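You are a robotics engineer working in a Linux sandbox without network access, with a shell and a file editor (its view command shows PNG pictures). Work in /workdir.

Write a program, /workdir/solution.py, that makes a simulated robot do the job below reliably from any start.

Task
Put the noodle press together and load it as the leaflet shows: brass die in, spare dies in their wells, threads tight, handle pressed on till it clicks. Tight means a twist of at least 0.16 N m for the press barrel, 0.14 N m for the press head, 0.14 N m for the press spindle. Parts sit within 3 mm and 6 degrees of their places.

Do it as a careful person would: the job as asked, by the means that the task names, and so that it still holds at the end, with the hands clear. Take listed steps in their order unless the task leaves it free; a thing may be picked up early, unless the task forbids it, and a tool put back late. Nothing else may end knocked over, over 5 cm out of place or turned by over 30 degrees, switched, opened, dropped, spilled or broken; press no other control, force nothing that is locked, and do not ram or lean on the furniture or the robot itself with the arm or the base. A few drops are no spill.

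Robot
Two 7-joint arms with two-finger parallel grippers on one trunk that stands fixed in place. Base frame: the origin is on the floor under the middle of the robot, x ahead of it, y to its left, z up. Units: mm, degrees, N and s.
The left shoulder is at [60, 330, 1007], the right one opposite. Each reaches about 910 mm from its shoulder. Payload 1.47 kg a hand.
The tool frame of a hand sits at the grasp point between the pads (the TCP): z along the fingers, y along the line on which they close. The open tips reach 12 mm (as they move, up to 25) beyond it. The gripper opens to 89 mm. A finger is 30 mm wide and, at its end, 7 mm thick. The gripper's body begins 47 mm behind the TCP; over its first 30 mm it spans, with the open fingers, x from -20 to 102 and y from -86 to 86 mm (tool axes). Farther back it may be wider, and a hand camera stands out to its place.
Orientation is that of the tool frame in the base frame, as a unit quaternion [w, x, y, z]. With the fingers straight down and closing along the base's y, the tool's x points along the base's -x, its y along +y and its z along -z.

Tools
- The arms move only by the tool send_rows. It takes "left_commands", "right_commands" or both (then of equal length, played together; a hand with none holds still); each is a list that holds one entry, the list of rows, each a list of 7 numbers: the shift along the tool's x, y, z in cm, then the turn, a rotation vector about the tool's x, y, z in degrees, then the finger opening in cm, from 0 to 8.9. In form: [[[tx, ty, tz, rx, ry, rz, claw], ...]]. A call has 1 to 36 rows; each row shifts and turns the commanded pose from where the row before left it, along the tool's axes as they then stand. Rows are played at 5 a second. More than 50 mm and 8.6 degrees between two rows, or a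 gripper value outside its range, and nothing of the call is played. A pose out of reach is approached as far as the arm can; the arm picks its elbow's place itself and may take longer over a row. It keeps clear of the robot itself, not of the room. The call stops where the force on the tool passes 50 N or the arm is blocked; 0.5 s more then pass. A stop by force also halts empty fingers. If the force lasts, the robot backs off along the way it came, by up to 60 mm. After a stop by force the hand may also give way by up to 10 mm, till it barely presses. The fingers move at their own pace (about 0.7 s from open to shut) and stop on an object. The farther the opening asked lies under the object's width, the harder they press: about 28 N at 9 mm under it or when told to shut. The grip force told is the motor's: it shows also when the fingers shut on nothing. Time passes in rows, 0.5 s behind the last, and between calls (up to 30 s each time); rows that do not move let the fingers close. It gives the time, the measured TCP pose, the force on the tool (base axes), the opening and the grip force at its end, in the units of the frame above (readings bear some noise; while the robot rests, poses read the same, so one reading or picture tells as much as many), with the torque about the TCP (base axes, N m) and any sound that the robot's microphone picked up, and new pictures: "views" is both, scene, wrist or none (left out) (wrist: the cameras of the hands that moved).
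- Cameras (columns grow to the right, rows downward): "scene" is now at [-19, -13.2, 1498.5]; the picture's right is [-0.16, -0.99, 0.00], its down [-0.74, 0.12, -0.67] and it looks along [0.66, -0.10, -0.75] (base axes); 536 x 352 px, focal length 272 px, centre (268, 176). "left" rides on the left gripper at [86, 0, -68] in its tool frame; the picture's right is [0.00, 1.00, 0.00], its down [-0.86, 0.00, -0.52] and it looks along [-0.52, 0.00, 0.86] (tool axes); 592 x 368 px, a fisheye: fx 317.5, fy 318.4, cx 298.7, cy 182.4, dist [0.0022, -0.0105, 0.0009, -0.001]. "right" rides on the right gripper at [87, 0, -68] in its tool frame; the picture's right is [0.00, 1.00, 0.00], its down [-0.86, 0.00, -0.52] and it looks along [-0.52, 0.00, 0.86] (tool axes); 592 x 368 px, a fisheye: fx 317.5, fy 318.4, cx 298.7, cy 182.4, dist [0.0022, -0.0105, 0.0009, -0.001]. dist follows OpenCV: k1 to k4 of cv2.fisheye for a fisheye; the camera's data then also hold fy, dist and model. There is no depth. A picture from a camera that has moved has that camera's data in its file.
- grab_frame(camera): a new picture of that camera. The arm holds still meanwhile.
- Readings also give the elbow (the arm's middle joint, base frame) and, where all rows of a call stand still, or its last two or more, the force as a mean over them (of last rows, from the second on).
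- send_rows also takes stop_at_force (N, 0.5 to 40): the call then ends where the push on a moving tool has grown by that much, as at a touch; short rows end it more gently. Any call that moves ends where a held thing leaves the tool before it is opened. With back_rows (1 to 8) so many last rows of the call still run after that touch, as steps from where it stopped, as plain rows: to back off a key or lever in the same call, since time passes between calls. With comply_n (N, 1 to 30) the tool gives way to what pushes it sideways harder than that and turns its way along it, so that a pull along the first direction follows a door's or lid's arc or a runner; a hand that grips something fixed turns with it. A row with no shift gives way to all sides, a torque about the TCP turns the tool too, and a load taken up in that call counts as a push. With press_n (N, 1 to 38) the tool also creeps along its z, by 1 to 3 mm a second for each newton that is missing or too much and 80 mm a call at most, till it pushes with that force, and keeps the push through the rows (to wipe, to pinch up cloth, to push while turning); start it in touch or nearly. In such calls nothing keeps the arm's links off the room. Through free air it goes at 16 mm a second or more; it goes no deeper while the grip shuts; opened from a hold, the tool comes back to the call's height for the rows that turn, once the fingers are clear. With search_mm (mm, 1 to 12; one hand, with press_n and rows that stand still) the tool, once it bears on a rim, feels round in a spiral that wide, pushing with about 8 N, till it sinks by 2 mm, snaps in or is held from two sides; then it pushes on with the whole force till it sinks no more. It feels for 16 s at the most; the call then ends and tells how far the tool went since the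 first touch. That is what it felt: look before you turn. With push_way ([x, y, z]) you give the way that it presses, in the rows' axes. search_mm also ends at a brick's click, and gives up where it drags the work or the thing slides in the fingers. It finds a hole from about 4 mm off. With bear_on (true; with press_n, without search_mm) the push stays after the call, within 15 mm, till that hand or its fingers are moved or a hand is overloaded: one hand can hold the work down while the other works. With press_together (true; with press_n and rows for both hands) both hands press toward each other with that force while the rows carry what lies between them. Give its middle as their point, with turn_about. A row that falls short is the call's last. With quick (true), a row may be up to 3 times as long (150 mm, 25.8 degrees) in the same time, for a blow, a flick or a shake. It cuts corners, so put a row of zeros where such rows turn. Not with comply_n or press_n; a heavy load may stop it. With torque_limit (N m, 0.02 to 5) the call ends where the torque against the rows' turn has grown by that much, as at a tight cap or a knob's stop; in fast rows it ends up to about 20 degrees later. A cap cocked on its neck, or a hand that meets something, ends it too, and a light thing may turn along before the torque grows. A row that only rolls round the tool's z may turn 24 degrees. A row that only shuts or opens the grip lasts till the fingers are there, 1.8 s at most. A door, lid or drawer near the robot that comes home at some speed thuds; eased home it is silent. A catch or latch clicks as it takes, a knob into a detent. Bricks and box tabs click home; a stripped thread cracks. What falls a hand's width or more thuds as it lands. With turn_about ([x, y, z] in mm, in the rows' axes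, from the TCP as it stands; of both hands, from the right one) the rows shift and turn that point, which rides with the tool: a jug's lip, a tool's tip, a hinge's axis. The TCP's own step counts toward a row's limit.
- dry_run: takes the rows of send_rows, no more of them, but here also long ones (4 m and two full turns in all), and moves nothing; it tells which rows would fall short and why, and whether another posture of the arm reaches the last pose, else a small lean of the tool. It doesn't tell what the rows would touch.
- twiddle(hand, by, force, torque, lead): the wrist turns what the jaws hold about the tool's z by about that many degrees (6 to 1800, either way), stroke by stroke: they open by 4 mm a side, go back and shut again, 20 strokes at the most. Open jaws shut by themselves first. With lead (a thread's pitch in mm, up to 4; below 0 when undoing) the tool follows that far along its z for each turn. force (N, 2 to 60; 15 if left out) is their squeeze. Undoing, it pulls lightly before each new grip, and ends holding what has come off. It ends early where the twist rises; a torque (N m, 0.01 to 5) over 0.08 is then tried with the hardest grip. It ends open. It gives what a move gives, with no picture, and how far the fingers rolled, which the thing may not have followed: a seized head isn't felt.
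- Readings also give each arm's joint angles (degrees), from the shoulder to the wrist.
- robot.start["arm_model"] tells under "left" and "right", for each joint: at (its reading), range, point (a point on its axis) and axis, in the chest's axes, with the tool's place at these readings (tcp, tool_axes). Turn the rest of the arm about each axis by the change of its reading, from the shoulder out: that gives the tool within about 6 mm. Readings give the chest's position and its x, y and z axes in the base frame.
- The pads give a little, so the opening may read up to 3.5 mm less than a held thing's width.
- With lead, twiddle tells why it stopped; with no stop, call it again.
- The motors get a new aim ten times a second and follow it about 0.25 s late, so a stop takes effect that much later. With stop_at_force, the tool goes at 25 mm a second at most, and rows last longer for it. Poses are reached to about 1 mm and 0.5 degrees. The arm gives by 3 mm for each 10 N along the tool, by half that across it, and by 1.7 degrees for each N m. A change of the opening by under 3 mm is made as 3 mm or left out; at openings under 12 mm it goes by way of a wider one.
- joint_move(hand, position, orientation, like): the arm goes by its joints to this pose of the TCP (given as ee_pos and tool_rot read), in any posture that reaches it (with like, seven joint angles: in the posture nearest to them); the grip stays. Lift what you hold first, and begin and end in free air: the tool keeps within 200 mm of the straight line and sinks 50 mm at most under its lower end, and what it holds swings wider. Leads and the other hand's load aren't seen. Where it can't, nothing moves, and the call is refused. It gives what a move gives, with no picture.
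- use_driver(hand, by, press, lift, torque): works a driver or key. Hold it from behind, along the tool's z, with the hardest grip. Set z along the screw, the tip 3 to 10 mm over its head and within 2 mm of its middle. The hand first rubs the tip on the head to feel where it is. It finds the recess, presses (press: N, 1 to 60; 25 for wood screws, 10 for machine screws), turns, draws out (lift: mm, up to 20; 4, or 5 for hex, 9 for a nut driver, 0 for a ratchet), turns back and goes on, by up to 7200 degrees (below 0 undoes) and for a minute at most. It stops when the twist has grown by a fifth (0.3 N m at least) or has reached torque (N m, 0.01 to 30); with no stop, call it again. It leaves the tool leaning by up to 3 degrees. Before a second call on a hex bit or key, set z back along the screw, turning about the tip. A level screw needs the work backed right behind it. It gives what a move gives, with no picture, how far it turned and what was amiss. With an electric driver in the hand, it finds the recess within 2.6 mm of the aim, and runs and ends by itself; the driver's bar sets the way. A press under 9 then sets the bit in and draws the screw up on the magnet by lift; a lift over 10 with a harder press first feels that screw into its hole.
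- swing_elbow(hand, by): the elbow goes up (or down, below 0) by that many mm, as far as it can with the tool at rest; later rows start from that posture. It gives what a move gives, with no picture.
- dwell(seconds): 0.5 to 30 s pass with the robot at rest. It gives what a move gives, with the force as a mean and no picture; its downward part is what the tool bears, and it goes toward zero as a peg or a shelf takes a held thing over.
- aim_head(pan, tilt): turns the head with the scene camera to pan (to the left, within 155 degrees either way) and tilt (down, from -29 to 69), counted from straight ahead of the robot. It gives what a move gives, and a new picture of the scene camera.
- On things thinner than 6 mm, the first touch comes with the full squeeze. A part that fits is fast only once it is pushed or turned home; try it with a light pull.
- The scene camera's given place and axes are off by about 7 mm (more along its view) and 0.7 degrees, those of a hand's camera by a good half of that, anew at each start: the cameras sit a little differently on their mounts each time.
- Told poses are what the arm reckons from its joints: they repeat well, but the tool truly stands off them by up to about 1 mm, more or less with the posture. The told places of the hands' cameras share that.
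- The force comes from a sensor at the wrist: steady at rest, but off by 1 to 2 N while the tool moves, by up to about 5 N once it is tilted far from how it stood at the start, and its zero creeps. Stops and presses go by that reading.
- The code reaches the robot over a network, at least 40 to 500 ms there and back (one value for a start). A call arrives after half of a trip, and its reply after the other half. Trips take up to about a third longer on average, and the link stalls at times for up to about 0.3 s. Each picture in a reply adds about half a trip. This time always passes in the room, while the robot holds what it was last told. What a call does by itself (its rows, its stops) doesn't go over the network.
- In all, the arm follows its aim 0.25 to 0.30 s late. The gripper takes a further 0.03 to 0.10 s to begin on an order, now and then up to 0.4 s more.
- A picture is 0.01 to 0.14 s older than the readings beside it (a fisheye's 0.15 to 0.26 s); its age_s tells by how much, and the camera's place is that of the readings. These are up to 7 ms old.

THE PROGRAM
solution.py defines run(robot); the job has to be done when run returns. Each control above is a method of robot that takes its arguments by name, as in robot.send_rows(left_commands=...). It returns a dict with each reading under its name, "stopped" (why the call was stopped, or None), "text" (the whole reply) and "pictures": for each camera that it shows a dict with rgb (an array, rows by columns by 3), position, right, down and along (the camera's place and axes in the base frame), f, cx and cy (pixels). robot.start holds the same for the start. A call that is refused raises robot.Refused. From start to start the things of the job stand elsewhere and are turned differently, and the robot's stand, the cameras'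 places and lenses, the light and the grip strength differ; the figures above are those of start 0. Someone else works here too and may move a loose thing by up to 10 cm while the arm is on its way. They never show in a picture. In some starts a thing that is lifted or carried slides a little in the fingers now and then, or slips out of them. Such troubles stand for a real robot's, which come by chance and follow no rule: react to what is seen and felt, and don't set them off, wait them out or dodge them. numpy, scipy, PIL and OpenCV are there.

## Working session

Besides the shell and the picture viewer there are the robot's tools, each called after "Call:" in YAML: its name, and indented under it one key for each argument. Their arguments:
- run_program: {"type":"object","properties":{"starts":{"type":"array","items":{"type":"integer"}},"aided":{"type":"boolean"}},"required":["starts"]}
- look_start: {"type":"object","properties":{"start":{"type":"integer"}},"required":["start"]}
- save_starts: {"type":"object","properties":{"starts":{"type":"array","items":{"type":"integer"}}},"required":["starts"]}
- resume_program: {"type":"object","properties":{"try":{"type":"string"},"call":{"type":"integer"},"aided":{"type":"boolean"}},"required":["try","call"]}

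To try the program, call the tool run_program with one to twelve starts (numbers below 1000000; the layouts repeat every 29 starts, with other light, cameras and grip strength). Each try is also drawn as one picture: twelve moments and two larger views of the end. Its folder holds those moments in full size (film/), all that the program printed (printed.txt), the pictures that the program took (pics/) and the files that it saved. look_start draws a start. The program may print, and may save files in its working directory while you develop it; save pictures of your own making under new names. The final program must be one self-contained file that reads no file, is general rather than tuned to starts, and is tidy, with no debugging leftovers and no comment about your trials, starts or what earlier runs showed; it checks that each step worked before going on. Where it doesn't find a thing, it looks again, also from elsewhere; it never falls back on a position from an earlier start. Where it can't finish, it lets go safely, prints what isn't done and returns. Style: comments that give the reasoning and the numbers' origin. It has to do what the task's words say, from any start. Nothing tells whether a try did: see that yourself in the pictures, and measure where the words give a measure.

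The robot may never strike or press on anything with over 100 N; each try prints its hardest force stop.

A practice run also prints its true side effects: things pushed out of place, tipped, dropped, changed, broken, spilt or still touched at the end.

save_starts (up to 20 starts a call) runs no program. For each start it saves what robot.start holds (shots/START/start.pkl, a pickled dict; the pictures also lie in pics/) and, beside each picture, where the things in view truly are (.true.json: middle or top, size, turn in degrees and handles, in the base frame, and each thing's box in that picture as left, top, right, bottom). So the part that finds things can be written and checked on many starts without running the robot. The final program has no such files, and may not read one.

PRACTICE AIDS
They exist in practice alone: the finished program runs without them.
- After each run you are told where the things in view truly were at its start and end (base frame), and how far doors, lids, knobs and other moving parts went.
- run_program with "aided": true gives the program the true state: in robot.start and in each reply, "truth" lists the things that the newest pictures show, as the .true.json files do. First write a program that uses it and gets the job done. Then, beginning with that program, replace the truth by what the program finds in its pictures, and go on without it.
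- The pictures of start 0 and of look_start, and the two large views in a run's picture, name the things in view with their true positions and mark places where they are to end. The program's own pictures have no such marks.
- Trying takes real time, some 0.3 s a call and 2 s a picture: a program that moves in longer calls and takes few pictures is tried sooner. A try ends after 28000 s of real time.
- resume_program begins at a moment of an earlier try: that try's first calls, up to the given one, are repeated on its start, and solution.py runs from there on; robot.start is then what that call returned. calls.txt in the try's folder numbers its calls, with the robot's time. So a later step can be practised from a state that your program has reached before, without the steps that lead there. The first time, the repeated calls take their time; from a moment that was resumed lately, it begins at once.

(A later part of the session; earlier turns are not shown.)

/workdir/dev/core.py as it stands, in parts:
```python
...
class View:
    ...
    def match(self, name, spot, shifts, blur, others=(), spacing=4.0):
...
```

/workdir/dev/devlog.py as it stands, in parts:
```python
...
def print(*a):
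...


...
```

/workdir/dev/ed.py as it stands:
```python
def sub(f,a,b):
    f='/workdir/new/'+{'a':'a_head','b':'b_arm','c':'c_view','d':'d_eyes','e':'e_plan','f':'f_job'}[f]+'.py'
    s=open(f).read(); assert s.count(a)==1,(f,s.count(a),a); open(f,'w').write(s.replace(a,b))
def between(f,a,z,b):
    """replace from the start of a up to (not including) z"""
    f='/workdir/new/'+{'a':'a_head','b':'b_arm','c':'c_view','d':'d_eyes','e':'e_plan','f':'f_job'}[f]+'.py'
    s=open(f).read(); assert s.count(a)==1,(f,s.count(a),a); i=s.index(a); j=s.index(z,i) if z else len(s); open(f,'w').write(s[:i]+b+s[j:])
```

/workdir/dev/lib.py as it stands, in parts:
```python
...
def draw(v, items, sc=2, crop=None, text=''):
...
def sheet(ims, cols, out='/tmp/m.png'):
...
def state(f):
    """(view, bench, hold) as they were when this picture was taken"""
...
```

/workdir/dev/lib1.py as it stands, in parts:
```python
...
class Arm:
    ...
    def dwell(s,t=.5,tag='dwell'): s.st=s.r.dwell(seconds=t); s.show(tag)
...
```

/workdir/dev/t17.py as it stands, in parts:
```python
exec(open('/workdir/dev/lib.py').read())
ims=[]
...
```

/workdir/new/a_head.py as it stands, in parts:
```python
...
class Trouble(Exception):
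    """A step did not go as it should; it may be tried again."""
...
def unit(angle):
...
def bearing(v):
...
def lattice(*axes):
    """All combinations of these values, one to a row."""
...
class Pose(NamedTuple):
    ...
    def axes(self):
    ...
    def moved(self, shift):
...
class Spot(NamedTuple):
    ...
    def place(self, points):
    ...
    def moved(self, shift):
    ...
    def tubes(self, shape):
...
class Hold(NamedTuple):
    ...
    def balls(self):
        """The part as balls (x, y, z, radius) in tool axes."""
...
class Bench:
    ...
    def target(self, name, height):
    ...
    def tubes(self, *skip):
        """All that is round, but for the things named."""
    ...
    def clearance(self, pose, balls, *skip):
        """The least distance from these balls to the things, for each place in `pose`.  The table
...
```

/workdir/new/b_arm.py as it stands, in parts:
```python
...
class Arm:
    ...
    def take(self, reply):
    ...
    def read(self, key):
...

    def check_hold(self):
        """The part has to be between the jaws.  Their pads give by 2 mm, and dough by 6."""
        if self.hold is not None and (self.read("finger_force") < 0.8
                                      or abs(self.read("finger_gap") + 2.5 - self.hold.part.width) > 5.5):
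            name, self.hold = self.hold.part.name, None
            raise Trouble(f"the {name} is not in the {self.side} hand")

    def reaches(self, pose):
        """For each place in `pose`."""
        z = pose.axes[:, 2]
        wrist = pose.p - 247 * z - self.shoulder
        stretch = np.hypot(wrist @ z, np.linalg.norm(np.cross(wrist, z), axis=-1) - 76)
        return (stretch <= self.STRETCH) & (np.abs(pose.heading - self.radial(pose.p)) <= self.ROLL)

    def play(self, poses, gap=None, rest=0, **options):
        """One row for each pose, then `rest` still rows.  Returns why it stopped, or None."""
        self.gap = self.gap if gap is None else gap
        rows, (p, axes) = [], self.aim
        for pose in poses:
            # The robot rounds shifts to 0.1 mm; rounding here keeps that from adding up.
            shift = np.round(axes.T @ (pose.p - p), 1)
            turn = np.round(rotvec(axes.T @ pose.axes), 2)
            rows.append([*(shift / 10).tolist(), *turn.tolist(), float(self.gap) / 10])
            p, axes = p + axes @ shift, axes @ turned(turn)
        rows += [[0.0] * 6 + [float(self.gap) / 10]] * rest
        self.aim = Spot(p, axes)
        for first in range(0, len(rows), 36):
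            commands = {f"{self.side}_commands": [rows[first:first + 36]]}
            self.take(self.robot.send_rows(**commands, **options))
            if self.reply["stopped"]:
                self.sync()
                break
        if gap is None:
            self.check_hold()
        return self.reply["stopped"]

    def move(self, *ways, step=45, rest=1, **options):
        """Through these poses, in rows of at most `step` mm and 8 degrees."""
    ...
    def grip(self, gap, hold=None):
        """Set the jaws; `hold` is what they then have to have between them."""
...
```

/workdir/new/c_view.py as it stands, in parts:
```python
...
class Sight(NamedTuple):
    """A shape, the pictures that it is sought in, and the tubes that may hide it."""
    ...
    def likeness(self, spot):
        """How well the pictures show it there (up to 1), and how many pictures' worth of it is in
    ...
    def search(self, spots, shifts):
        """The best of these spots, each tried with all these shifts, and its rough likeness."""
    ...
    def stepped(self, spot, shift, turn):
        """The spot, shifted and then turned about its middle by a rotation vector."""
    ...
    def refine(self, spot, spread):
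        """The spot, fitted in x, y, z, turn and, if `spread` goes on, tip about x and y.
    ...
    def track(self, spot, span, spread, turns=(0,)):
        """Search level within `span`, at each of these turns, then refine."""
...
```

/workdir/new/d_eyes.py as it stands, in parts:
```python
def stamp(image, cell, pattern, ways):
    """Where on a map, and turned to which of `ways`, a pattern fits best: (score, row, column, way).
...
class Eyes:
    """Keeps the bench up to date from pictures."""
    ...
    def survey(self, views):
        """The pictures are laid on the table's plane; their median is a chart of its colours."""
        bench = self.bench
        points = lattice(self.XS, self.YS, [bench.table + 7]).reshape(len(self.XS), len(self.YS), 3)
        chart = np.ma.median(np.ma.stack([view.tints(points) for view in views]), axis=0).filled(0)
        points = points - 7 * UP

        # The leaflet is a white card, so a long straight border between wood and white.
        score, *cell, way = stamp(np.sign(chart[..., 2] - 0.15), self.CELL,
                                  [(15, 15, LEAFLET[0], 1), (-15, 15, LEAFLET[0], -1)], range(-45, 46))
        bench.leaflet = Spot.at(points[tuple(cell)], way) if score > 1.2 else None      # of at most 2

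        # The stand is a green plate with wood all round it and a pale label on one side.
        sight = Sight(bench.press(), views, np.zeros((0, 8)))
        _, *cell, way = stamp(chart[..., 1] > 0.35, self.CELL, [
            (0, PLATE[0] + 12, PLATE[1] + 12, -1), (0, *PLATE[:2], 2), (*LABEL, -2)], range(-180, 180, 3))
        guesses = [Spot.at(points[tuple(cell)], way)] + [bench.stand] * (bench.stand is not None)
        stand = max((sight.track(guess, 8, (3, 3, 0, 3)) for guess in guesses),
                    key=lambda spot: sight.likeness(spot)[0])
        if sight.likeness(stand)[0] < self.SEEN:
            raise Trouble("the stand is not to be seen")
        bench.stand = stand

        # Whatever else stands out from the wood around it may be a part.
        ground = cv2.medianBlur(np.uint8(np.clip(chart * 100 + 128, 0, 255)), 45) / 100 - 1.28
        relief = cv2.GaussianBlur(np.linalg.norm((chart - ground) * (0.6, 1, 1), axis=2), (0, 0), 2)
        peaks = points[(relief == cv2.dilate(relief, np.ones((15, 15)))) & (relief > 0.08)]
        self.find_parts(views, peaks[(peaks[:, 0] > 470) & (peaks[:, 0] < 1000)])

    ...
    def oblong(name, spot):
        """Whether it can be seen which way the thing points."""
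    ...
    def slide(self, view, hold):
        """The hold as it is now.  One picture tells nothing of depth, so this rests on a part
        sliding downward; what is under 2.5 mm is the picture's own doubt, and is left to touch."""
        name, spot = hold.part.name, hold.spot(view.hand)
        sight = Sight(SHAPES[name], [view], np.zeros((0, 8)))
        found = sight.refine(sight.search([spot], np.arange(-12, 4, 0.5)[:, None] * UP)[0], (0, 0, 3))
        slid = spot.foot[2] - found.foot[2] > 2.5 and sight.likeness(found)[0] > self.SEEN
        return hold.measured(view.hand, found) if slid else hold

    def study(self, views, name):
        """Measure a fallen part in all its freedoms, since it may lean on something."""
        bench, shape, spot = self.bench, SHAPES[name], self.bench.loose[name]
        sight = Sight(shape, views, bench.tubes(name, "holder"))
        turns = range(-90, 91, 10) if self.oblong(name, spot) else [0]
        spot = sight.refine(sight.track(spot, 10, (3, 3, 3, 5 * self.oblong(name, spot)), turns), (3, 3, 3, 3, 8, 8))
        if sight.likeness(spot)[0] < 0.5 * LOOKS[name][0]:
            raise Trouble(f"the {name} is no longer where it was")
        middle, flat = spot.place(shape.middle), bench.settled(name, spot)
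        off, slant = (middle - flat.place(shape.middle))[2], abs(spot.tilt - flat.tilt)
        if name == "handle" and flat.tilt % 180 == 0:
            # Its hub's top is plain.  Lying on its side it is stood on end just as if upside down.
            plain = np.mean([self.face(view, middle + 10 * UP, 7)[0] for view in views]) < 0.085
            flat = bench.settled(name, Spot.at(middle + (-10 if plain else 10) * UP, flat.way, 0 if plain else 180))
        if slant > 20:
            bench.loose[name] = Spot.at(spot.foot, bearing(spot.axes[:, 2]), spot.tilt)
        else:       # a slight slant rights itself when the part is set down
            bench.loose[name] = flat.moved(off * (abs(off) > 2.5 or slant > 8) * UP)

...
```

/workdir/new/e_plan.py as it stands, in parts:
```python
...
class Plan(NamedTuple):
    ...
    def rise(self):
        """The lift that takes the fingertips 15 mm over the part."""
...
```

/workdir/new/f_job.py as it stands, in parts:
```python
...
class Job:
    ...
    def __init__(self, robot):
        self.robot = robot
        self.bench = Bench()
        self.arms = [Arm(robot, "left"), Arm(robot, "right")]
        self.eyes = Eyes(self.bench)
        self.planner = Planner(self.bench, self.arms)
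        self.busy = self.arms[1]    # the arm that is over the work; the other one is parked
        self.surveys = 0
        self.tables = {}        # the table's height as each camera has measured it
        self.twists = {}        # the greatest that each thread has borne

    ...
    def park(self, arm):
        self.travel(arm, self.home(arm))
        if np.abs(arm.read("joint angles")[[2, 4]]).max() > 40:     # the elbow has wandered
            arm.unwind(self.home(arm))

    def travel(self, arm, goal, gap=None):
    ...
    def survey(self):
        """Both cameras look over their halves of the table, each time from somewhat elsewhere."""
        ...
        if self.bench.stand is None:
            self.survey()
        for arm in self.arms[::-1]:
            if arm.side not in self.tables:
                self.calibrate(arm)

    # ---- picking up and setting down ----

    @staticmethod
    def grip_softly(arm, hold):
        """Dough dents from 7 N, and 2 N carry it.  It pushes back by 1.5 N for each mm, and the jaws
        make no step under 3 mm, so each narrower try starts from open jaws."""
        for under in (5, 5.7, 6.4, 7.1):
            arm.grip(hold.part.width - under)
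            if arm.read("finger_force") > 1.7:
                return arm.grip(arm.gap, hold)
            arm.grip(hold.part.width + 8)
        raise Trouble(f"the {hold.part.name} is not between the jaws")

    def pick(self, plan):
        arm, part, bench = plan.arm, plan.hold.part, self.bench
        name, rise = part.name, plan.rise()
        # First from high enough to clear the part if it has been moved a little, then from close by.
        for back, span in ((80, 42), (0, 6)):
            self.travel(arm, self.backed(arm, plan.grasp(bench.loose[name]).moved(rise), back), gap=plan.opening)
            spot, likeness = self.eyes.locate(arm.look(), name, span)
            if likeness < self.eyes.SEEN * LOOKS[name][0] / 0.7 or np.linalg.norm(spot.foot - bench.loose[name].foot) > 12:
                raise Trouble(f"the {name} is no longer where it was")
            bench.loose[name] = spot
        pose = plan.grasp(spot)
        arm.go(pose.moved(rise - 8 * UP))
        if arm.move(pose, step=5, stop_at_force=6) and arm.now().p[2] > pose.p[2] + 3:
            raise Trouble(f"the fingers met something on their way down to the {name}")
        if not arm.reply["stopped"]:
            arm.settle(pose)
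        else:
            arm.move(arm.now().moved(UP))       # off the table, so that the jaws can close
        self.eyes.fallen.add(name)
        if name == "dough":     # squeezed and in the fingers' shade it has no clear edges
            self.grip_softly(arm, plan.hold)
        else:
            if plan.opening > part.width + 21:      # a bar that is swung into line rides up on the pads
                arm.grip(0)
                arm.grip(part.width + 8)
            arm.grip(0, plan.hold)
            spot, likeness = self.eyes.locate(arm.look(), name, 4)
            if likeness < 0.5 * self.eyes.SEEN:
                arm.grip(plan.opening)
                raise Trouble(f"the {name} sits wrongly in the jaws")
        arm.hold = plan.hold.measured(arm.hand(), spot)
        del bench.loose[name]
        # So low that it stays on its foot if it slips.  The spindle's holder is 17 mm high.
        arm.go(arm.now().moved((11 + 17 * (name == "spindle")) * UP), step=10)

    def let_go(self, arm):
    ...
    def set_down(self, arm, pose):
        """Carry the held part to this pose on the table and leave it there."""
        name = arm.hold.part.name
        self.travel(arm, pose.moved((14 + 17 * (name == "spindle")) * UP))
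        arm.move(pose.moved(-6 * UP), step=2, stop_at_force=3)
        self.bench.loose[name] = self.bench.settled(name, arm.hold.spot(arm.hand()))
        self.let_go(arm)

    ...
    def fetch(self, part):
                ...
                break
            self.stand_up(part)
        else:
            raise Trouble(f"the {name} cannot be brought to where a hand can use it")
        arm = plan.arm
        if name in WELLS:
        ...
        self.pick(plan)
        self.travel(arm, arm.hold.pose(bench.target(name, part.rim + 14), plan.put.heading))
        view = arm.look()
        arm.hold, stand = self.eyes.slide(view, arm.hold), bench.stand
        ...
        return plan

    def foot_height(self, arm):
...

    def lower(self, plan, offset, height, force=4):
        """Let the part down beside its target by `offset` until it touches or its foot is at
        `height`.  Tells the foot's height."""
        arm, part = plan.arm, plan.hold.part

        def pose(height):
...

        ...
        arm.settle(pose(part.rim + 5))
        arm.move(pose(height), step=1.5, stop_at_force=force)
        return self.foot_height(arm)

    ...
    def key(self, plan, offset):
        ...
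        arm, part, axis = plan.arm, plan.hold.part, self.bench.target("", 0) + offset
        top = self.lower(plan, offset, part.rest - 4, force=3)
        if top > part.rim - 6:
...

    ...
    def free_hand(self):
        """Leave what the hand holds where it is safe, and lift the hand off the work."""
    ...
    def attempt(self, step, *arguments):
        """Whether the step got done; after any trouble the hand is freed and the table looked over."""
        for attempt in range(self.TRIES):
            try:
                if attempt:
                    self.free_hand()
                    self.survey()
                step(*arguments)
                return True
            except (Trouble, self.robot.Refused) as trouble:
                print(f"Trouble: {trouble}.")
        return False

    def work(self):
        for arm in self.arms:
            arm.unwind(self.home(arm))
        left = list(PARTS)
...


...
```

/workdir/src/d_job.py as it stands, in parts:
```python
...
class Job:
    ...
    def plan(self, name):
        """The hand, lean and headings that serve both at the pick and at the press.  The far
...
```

```bash
cd /workdir && cp -r new new_v2 && cat > /tmp/e.py <<'EOF'
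exec(open('dev/ed.py').read())
# dough: one closing
between('f','''    @staticmethod
    def grip_softly''','''    def pick(self, plan):''','''    def lifted(self, arm, pose):
        """The pose, raised until the load is free of holder or tube, but so little that a part
        stays on its foot if it slips."""
        poses = pose.moved(np.arange(11, 42, 3)[:, None] * UP)
        free = self.bench.clearance(poses, arm.hold.balls()) > 6
        return pose._replace(p=poses.p[free.argmax() if free.any() else -1])

''')
sub('f','''        if name == "dough":     # squeezed and in the fingers' shade it has no clear edges
            self.grip_softly(arm, plan.hold)
''','''        if name == "dough":
            # It dents from 7 N; 4 mm under its width is 2 N, which carries it.  Squeezed and in the
            # fingers' shade it has no clear edges to measure.
            arm.grip(part.width - 4, plan.hold)
''')
sub('f','''        # So low that it stays on its foot if it slips.  The spindle's holder is 17 mm high.
        arm.go(arm.now().moved((11 + 17 * (name == "spindle")) * UP), step=10)
''','''        arm.go(self.lifted(arm, arm.now()), step=10)
''')
sub('f','''        self.travel(arm, pose.moved((14 + 17 * (name == "spindle")) * UP))
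''','''        self.travel(arm, self.lifted(arm, pose))
''')
between('b','''    def check_hold(self):''','''    def reaches(self, pose):''','''    def holds(self):
        """Free jaws read up to 0.2 N.  Their pads give by up to 3.5 mm."""
        return self.read("finger_force") > 0.4 and abs(self.read("finger_gap") + 2 - self.hold.part.width) < 5.5

    def check_hold(self):
        if self.hold is not None and not self.holds():
            self.take(self.robot.dwell(seconds=0.5))    # on soft dough the force flickers
            if not self.holds():
                name, self.hold = self.hold.part.name, None
                raise Trouble(f"the {name} is not in the {self.side} hand")

    def wound(self):
        """Whether the elbow has wandered, so that a joint may come to its end."""
        return np.abs(self.read("joint angles")[[0, 2]]).max() > 60

''')
sub('b','''        if gap is None:
            self.check_hold()
        return self.reply["stopped"]''','''        stopped = self.reply["stopped"]
        if gap is None:
            self.check_hold()
        return stopped''')
sub('f','''        if np.abs(arm.read("joint angles")[[2, 4]]).max() > 40:     # the elbow has wandered
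            arm.unwind''','''        if arm.wound():
            arm.unwind''')
sub('f','''        name, rise = part.name, plan.rise()
''','''        name, rise = part.name, plan.rise()
        if arm.wound():
            self.park(arm)
''')
# hover
sub('f','''        self.travel(arm, arm.hold.pose(bench.target(name, part.rim + 14), plan.put.heading))
''','''        # It may slide by 15 mm on the way.  The barrel has to clear the die as well.
        height = part.rim + 16 + 10 * (name == "barrel")
        self.travel(arm, arm.hold.pose(bench.target(name, height), plan.put.heading))
''')
sub('d','np.arange(-12, 4, 0.5)','np.arange(-17, 4, 0.5)')
sub('f','''    def lower(self, plan, offset, height, force=4):
        """Let the part down beside its target by `offset` until it touches or its foot is at
        `height`.  Tells the foot's height."""''','''    def lower(self, plan, offset, height, force=4, pushes=3):
        """Let the part down beside its target by `offset` until it touches or its foot is at
        `height`.  Within the opening's chamfer further pushes guide it in.  Tells the foot's height."""''')
sub('f','''        arm.move(pose(height), step=1.5, stop_at_force=force)
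        return''','''        for _ in range(pushes):
            arm.move(pose(height), step=1.5, stop_at_force=force)
            if not part.rest + 2 < self.foot_height(arm) < part.rim - 1:
                break
        return''')
sub('f','part.rest - 4, force=3)','part.rest - 4, force=3, pushes=1)')
# leaflet
sub('d','''        # The leaflet is a white card, so a long straight border between wood and white.
        score, *cell, way = stamp(np.sign(chart[..., 2] - 0.15), self.CELL,
''','''        # The leaflet is a white card, so a long straight border between wood and white.  The
        # near part of the chart is left out, since the table's edge looks much the same.
        score, *cell, way = stamp(np.sign(chart[..., 2] - 0.15) * (points[..., 0] > 580), self.CELL,
''')
# study
between('d','''        turns = range(-90, 91, 10) if self.oblong(name, spot) else [0]
        spot = sight.refine(sight.track''','''        if sight.likeness(spot)[0] < 0.5 * LOOKS''','''        turns = range(-90, 91, 10) if self.oblong(name, spot) else [0]
        spot = sight.track(spot, 10, (3, 3, 3, 5 * self.oblong(name, spot)), turns)
        tips = [0 * UP] + [tip * unit(way) for tip in (22, 45) for way in range(0, 360, 45)]
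        shifts = lattice(*[np.arange(-9, 9.1, 1.5)] * 2, np.arange(-14, 14.1, 2))
        spot = max((sight.refine(sight.search([sight.stepped(spot, 0, tip)], shifts)[0], (3, 3, 3, 3, 8, 8))
                    for tip in tips), key=lambda spot: sight.likeness(spot)[0])
''')
# free the hand after the last try too
between('f','''        for attempt in range(self.TRIES):''','''    def work(self):''','''        for attempt in range(self.TRIES):
            try:
                if self.troubled:
                    self.free_hand()
                    self.survey()
                self.troubled = True
                step(*arguments)
                self.troubled = False
                return True
            except (Trouble, self.robot.Refused) as trouble:
                print(f"Trouble: {trouble}.")
        return False

''')
sub('f','for attempt in range(self.TRIES)','for _ in range(self.TRIES)')
sub('f','''        self.surveys = 0
''','''        self.surveys = 0
        self.troubled = False   # the last step did not come to its end
''')
EOF
python3 /tmp/e.py
cat > dev/t19.py <<'EOF'
# study on saved examine views
exec(open('/workdir/dev/lib.py').read())
import re
for run in sys.argv[1:]:
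  for logf in sorted(glob.glob(f'/workdir/runs/{run}*/log.txt')):
    d = os.path.dirname(logf)
    for l in open(logf):
        m = re.match(r'\* v(\d+)_\w_regard_(\w+) study n(\d)', l)
        if not m: continue
        k, name, n = int(m[1]), m[2].replace('_', ' '), int(m[3])
        S = [state(glob.glob(f'{d}/v{i:03d}*.pkl')[0]) for i in range(k - n + 1, k + 1)]
        b = S[0][1]; t = S[-1][0].d['known'][name]; t0 = time.time()
        try:
            Eyes(b).study([s[0] for s in S], name); s = b.loose[name]
            print(d[-11:], k, name, n, 'err', s.place(PARTS[name].height / 2 * UP) - t['centre'], f'tilt {s.tilt:.0f}/{t["tilt"]} way {s.way:.0f} {time.time() - t0:.0f}s')
        except Trouble as e: print(d[-11:], k, name, e)
EOF
export OMP_NUM_THREADS=1 OPENBLAS_NUM_THREADS=1; python3 dev/t19.py 034 035 036
```

```text
034_start12 23 handle 3 err [ 0.06  0.59 -0.01] tilt 0/0 way 71 2s
034_start12 29 handle 3 err [ 0.17  0.71 -1.21] tilt 90/90 way -138 2s
034_start12 35 handle 3 err [0.48 0.65 1.11] tilt 180/90 way -16 2s
034_start12 38 brass die 3 err [-0.23  0.87 -0.01] tilt 0/0 way -1 1s
034_start12 44 brass die 3 err [-0.13  0.17  0.49] tilt 90/90 way -117 1s
034_start12 50 brass die 3 err [  2.68   1.19 -14.01] tilt 0/90 way 5 1s
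034_start12 53 piston 3 err [ 0.43  0.59 -0.01] tilt 0/0 way -0 1s
034_start12 59 piston 3 err [-13.52 -12.49  11.09] tilt 90/0 way -126 1s
034_start12 65 piston 3 err [-22.76  -9.53  -0.01] tilt 0/0 way -8 1s
034_start12 68 black die 3 err [ 0.56  0.25 -0.01] tilt 0/0 way 0 1s
034_start12 74 black die 3 err [18.42  7.4  14.49] tilt 90/0 way -133 1s
034_start12 80 black die 3 err [17.12  6.14 -0.01] tilt 0/0 way 28 1s
034_start12 83 silver die 3 err [ 0.17  0.81 -0.01] tilt 0/0 way 3 1s
034_start12 89 silver die 3 err [ 90.34 -26.52  14.49] tilt 90/0 way -114 1s
034_start12 95 silver die 3 err [120.16 -24.38  -0.01] tilt 0/0 way 45 1s
034_start16 23 handle 3 err [-0.83 -0.39  0.3 ] tilt 0/0 way -265 2s
034_start16 29 handle 3 err [-0.39 -0.36 -1.04] tilt 0/0 way -115 2s
034_start16 35 handle 3 err [-0.26  0.15 -0.9 ] tilt 90/90 way -127 2s
034_start16 41 handle 3 err [-0.24  0.55  0.49] tilt 180/90 way -9 2s
034_start16 44 brass die 3 err [-0.21 -0.04  0.3 ] tilt 0/0 way -1 1s
034_start16 50 brass die 3 err [ 0.74 -1.47  0.8 ] tilt 90/90 way -117 1s
034_start16 56 brass die 3 err [  3.66  -3.02 -13.7 ] tilt 0/90 way 43 1s
034_start16 59 piston 3 err [-0.18 -0.1   0.3 ] tilt 0/0 way -2 1s
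034_start16 65 piston 3 err [  43.38 -256.35   11.4 ] tilt 90/0 way -138 1s
034_start16 71 piston 3 err [  48.32 -256.28    0.3 ] tilt 0/0 way -20 1s
034_start16 74 black die 3 err [-0.09 -0.38  0.3 ] tilt 0/0 way -0 1s
034_start16 80 black die 3 err [ -9.16 338.68  14.8 ] tilt 90/0 way -102 1s
034_start16 86 black die 3 err [ -8.32 337.15   0.3 ] tilt 0/0 way 18 1s
034_start16 89 silver die 3 err [-0.49 -0.25  0.3 ] tilt 0/0 way 1 1s
034_start16 95 silver die 3 err [-30.34 -52.38  14.8 ] tilt 90/0 way -117 1s
034_start16 101 silver die 3 err [ 28.67 -16.75   0.3 ] tilt 0/0 way 46 1s
035_start26 57 dough 3 err [0.03 0.53 0.3 ] tilt 0/0 way 3 1s
/035_start8 75 silver die 3 err [-0.43 -0.74 -0.18] tilt 0/0 way -0 1s
036_start30 38 barrel 2 err [-0.16 -1.38 -0.16] tilt 94/94 way -93 1s
036_start30 55 barrel 1 err [ 0.34 -1.71 -0.16] tilt 94/94 way -93 1s
036_start30 64 barrel 1 err [-0.47  0.17 -0.16] tilt 94/94 way -93 1s
036_start30 73 barrel 1 err [ 0.69 -1.38 -0.16] tilt 94/94 way -93 1s
036_start30 82 barrel 1 err [-0.95 -0.44 -0.16] tilt 94/94 way -93 1s
036_start30 92 barrel 2 err [-0.2  -1.46 -0.16] tilt 94/94 way -93 1s
036_start30 107 black die 3 err [-0.25 -0.05 -0.17] tilt 0/0 way 0 1s
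036_start31 39 barrel 3 err [-0.4  -1.63 -0.41] tilt 94/94 way -120 2s
036_start31 45 barrel 3 err [ 0.58 -1.26 -0.41] tilt 0/0 way 5 2s
036_start31 60 barrel 3 err [ 0.61 -1.46 -0.41] tilt 0/0 way 5 2s
036_start31 86 head 1 err [ 0.36 -0.99 -0.41] tilt 0/0 way -0 1s
036_start31 98 head 1 err [ 0.07 -1.24 -0.43] tilt 0/18 way 1 1s
036_start31 112 head 3 err [ 0.13 -0.4  -0.41] tilt 0/0 way 1 2s
036_start31 131 spindle 3 err [ 0.14 -0.73 -0.47] tilt 84/84 way -67 1s
036_start32 34 brass die 3 err [41.4   5.78 -0.4 ] tilt 0/0 way -0 1s
036_start32 53 barrel 3 err [ 0.49 -0.78 -0.4 ] tilt 0/0 way 4 2s
036_start32 71 dough 3 err [-0.18 -1.18 -1.1 ] tilt 90/88 way 6 1s
036_start32 76 dough 3 err [-0.74 -0.65 -0.1 ] tilt 90/88 way -138 1s
036_start32 81 dough 3 err [ 0.02 -0.72 -0.4 ] tilt 0/0 way -17 1s
036_start33 40 barrel 3 err [0.32 0.49 0.24] tilt 0/0 way 3 2s
036_start33 65 barrel 3 err [ 0.34 -0.15  0.24] tilt 0/0 way 1 2s
036_start33 83 dough 3 err [-0.67  0.15  0.54] tilt 90/88 way -174 1s
036_start33 88 dough 3 err [-1.27  1.23  0.24] tilt 0/0 way -52 1s
036_start33 125 black die 2 err [-1.28  0.87  0.24] tilt 0/0 way 0 1s
036_start33 146 silver die 3 err [-2.    0.45  0.24] tilt 0/0 way -2 1s
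036_start34 34 brass die 3 err [ 0.32 -0.01 -0.21] tilt 0/0 way -0 1s
036_start34 53 barrel 3 err [ 0.17  0.28 -0.21] tilt 0/0 way 4 2s
036_start34 71 dough 3 err [ 0.21 -0.31 -0.21] tilt 0/0 way 4 1s
036_start34 100 spindle 3 err [-0.38  0.31 -0.21] tilt 0/0 way -1 1s
036_start34 123 black die 2 err [-0.38  0.34 -0.56] tilt 0/26 way -0 1s
036_start34 135 black die 2 err [-0.25  0.43 -0.31] tilt 0/26 way 0 1s
036_start34 147 black die 2 err [-0.34  0.15 -0.04] tilt 0/26 way -0 1s
036_start34 159 black die 2 err [-0.13  0.01 -0.49] tilt 0/26 way 0 1s
036_start34 171 black die 2 err [-0.34  0.32 -0.  ] tilt 0/26 way -0 1s
036_start34 184 black die 2 err [-0.55  0.68 -2.67] tilt 23/26 way 84 1s
036_start34 197 black die 2 err [-0.44 -0.05  2.47] tilt 0/26 way -0 1s
036_start34 203 black die 3 err [ 0.54  0.31 -0.21] tilt 0/0 way -18 1s
036_start35 43 dough 3 err [-1.45 -0.33 -0.39] tilt 90/92 way -219 1s
036_start35 48 dough 3 err [  96.14 -291.63    0.31] tilt 0/92 way -50 1s
036_start35 75 piston 3 err [ 0.48 -0.47 -0.99] tilt 0/51 way -0 1s
036_start35 88 piston 3 err [-1.26  0.07 -3.28] tilt 0/51 way -0 1s
036_start35 101 piston 3 err [-0.16  1.75 -0.21] tilt 0/51 way 1 1s
036_start35 114 piston 3 err [ 1.7  -0.15  0.59] tilt 0/51 way -0 1s
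036_start35 127 piston 3 err [-1.31 -0.33 -4.87] tilt 0/92 way 0 1s
036_start35 140 piston 3 err [ 0.05  2.03 -0.88] tilt 0/92 way 0 1s
036_start35 157 black die 3 err [-0.82 -0.22  0.31] tilt 0/0 way -2 1s
036_start35 178 silver die 3 err [-0.73 -0.08  0.31] tilt 0/0 way -0 1s
```

```bash
cd /workdir && cat > dev/t20.py <<'EOF'
exec(open('/workdir/dev/lib.py').read())
ims=[]
for d,k,name,n in [('036_start35',75,'piston',3),('036_start35',88,'piston',3),('036_start34',123,'black die',2),('036_start31',98,'head',1)]:
    S = [state(f'{d}/v{i:03d}') for i in range(k - n + 1, k + 1)]
    b = S[0][1]; vs=[s[0] for s in S]; sight = Sight(SHAPES[name], vs, b.tubes(name,'holder')); spot=sight.track(b.loose[name],10,(3,3,3,0))
    tips = [0 * UP] + [tip * unit(way) for tip in (22, 45, 67) for way in range(0, 360, 30)]
    shifts = lattice(*[np.arange(-9, 9.1, 1.5)] * 2, np.arange(-14, 14.1, 2))
    R=[sight.refine(sight.search([sight.stepped(spot, 0, tip)], shifts)[0], (3, 3, 3, 3, 8, 8)) for tip in tips]
    R.sort(key=lambda s:-sight.likeness(s)[0])
    print(name,[(round(sight.likeness(s)[0],2),round(s.tilt),round(bearing(s.axes[:,2]))) for s in R[:14]])
    t=[s for s in R if s.tilt>(40 if name=='piston' else 15)][0]; print('  ',sight.likeness(t),t.tilt,bearing(t.axes[:,2]))
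    for s in (R[0],t): ims+=[draw(v,[(name,s,b.tubes(name))],4,280,f'{s.tilt:.0f}') for v in (vs*3)[:3]]
sheet(ims,6)
EOF
export OMP_NUM_THREADS=1 OPENBLAS_NUM_THREADS=1; python3 dev/t20.py
```

```text
piston [(np.float32(0.87), 6, 161), (np.float32(0.87), 11, 126), (np.float32(0.87), 12, -168), (np.float32(0.87), 11, 96), (np.float32(0.86), 12, -157), (np.float32(0.86), 12, 17), (np.float32(0.86), 12, 31), (np.float32(0.85), 11, 155), (np.float32(0.84), 13, -120), (np.float32(0.84), 13, -93), (np.float32(0.83), 15, 48), (np.float32(0.83), 50, 113), (np.float32(0.83), 14, -49), (np.float32(0.82), 13, -69)]
   (np.float32(0.8301735), 2.6141732283464565) 49.870854438731214 113.11566763343201
piston [(np.float32(0.82), 3, -77), (np.float32(0.81), 13, -97), (np.float32(0.81), 13, -120), (np.float32(0.81), 16, 178), (np.float32(0.79), 20, 95), (np.float32(0.79), 20, 121), (np.float32(0.77), 19, 75), (np.float32(0.77), 17, 151), (np.float32(0.77), 11, 33), (np.float32(0.76), 20, -153), (np.float32(0.73), 17, -30), (np.float32(0.71), 18, -7), (np.float32(0.7), 20, -70), (np.float32(0.68), 47, -58)]
   (np.float32(0.6757234), 2.952755905511811) 46.86497542493347 -58.42194483272524
black die [(np.float32(0.71), 10, -93), (np.float32(0.71), 11, -92), (np.float32(0.71), 21, 90), (np.float32(0.7), 22, 83), (np.float32(0.7), 25, 86), (np.float32(0.68), 13, -132), (np.float32(0.67), 10, -30), (np.float32(0.67), 14, -151), (np.float32(0.67), 14, -154), (np.float32(0.66), 0, -111), (np.float32(0.64), 14, -13), (np.float32(0.63), 14, 23), (np.float32(0.62), 33, 88), (np.float32(0.59), 16, 168)]
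   (np.float32(0.7071356), 2.0) 21.14391542220273 90.18040775683858
head [(np.float32(0.69), 17, 49), (np.float32(0.69), 17, 49), (np.float32(0.68), 17, 56), (np.float32(0.56), 5, 70), (np.float32(0.52), 18, 29), (np.float32(0.45), 15, 89), (np.float32(0.42), 40, 65), (np.float32(0.41), 39, 30), (np.float32(0.4), 22, -29), (np.float32(0.4), 23, -86), (np.float32(0.39), 21, -128), (np.float32(0.39), 18, 172), (np.float32(0.39), 19, 152), (np.float32(0.39), 21, -40)]
   (np.float32(0.69334203), 1.0) 17.258580981405494 49.2557042533032
```

View /tmp/m.png

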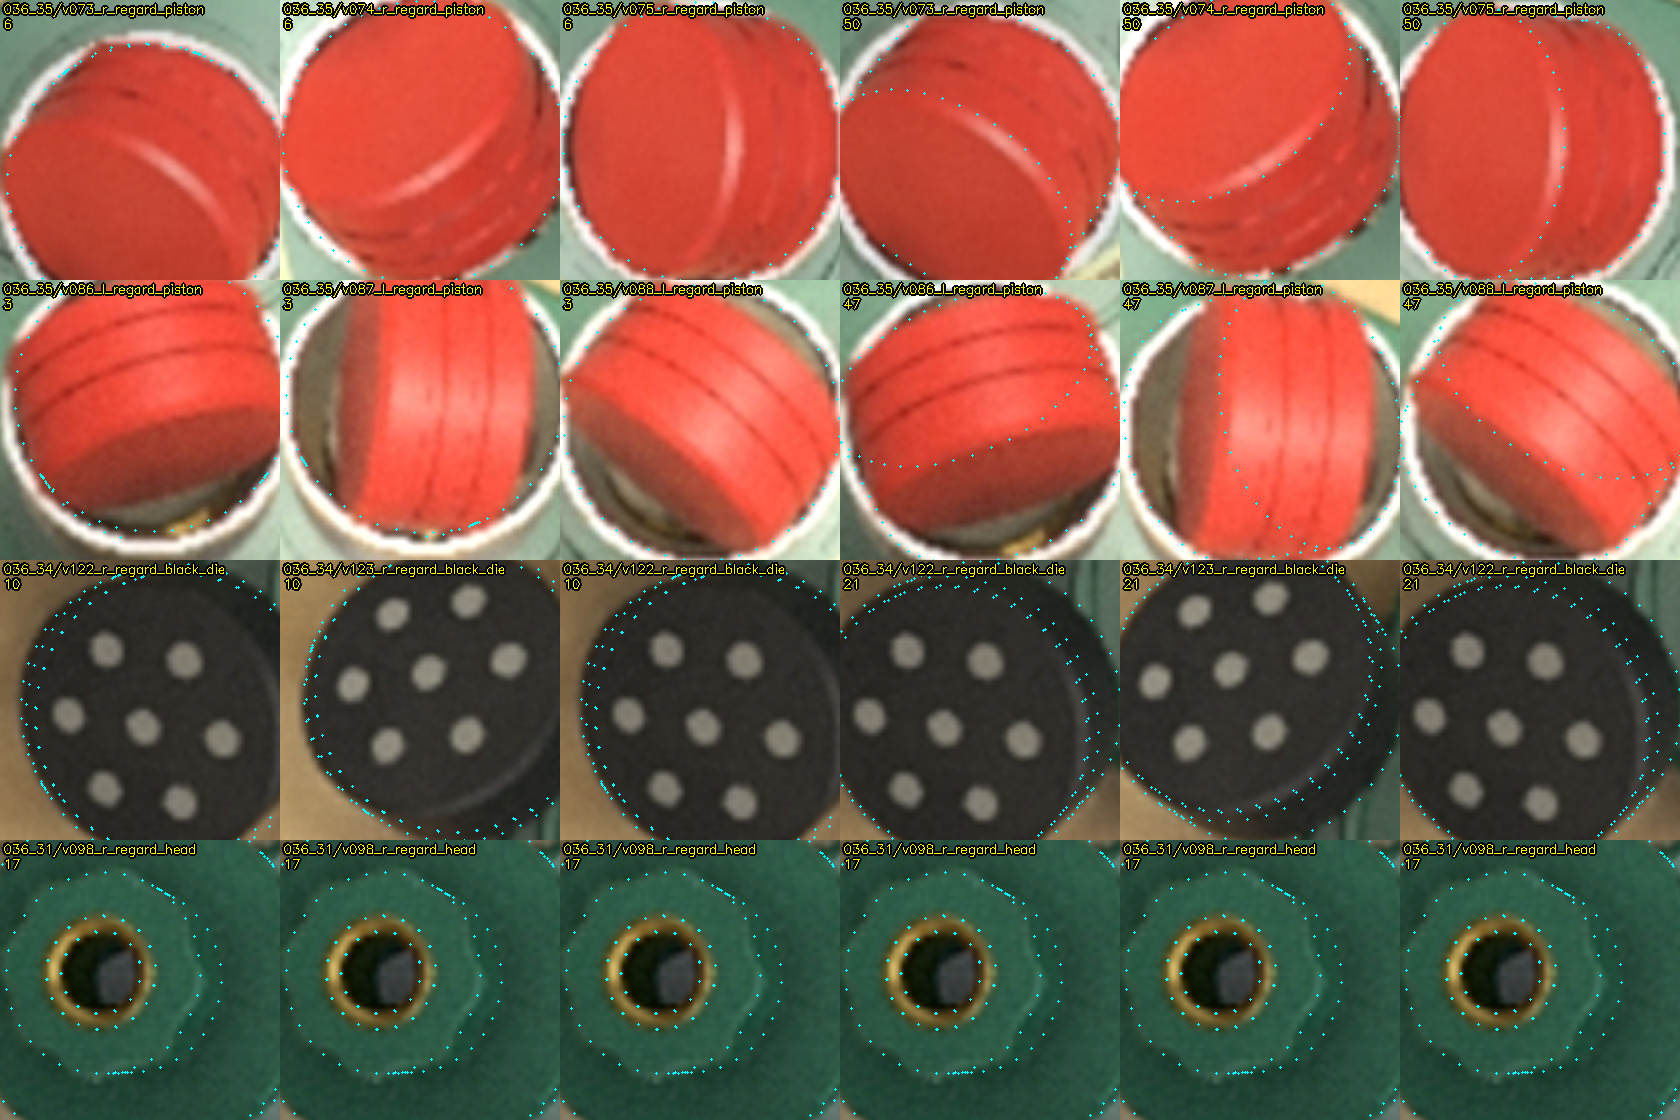

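```bash
cd /workdir; ls; ls new dev; wc -l new/*; cat build.sh
```

```text
__pycache__
build.sh
dev
new
new_v1
new_v2
pics
runs
shots
solution.py
src
src_old1
src_old2
start0
dev:
core.py
devlog.py
ed.py
errs.py
ex1.py
ex10.py
ex2.py
ex3.py
ex4.py
ex5.py
ex6.py
ex7.py
ex8.py
ex9.py
geo1.py
geo2.py
geo3.py
geo4.py
geo5.py
layouts.pkl
lib.py
lib0.py
lib1.py
log.txt
m0.pkl
m1.pkl
mont.py
mount24r.npy
mounts.pkl
plan_test.py
sum.py
t1.py
t10.py
t11.py
t12.py
t13.py
t14.py
t15.py
t16.py
t17.py
t18.py
t19.py
t2.py
t20.py
t3.py
t4.py
t5.py
t6.py
t7.py
t8.py
t9.py
vis0.py
x1.py
x2.py

new:
a_head.py
b_arm.py
c_view.py
d_eyes.py
e_plan.py
f_job.py
  361 new/a_head.py
  194 new/b_arm.py
  285 new/c_view.py
  251 new/d_eyes.py
  153 new/e_plan.py
  452 new/f_job.py
 1696 total
#!/bin/bash
# usage: build.sh dev|final [extra files]
cd /workdir
mode=$1; shift
cat new/a_head.py new/c_view.py new/d_eyes.py new/b_arm.py new/e_plan.py new/f_job.py > solution.py
if [ $mode = dev ]; then cat dev/devlog.py "$@" >> solution.py; fi
python3 -m py_compile solution.py; wc -l solution.py
```

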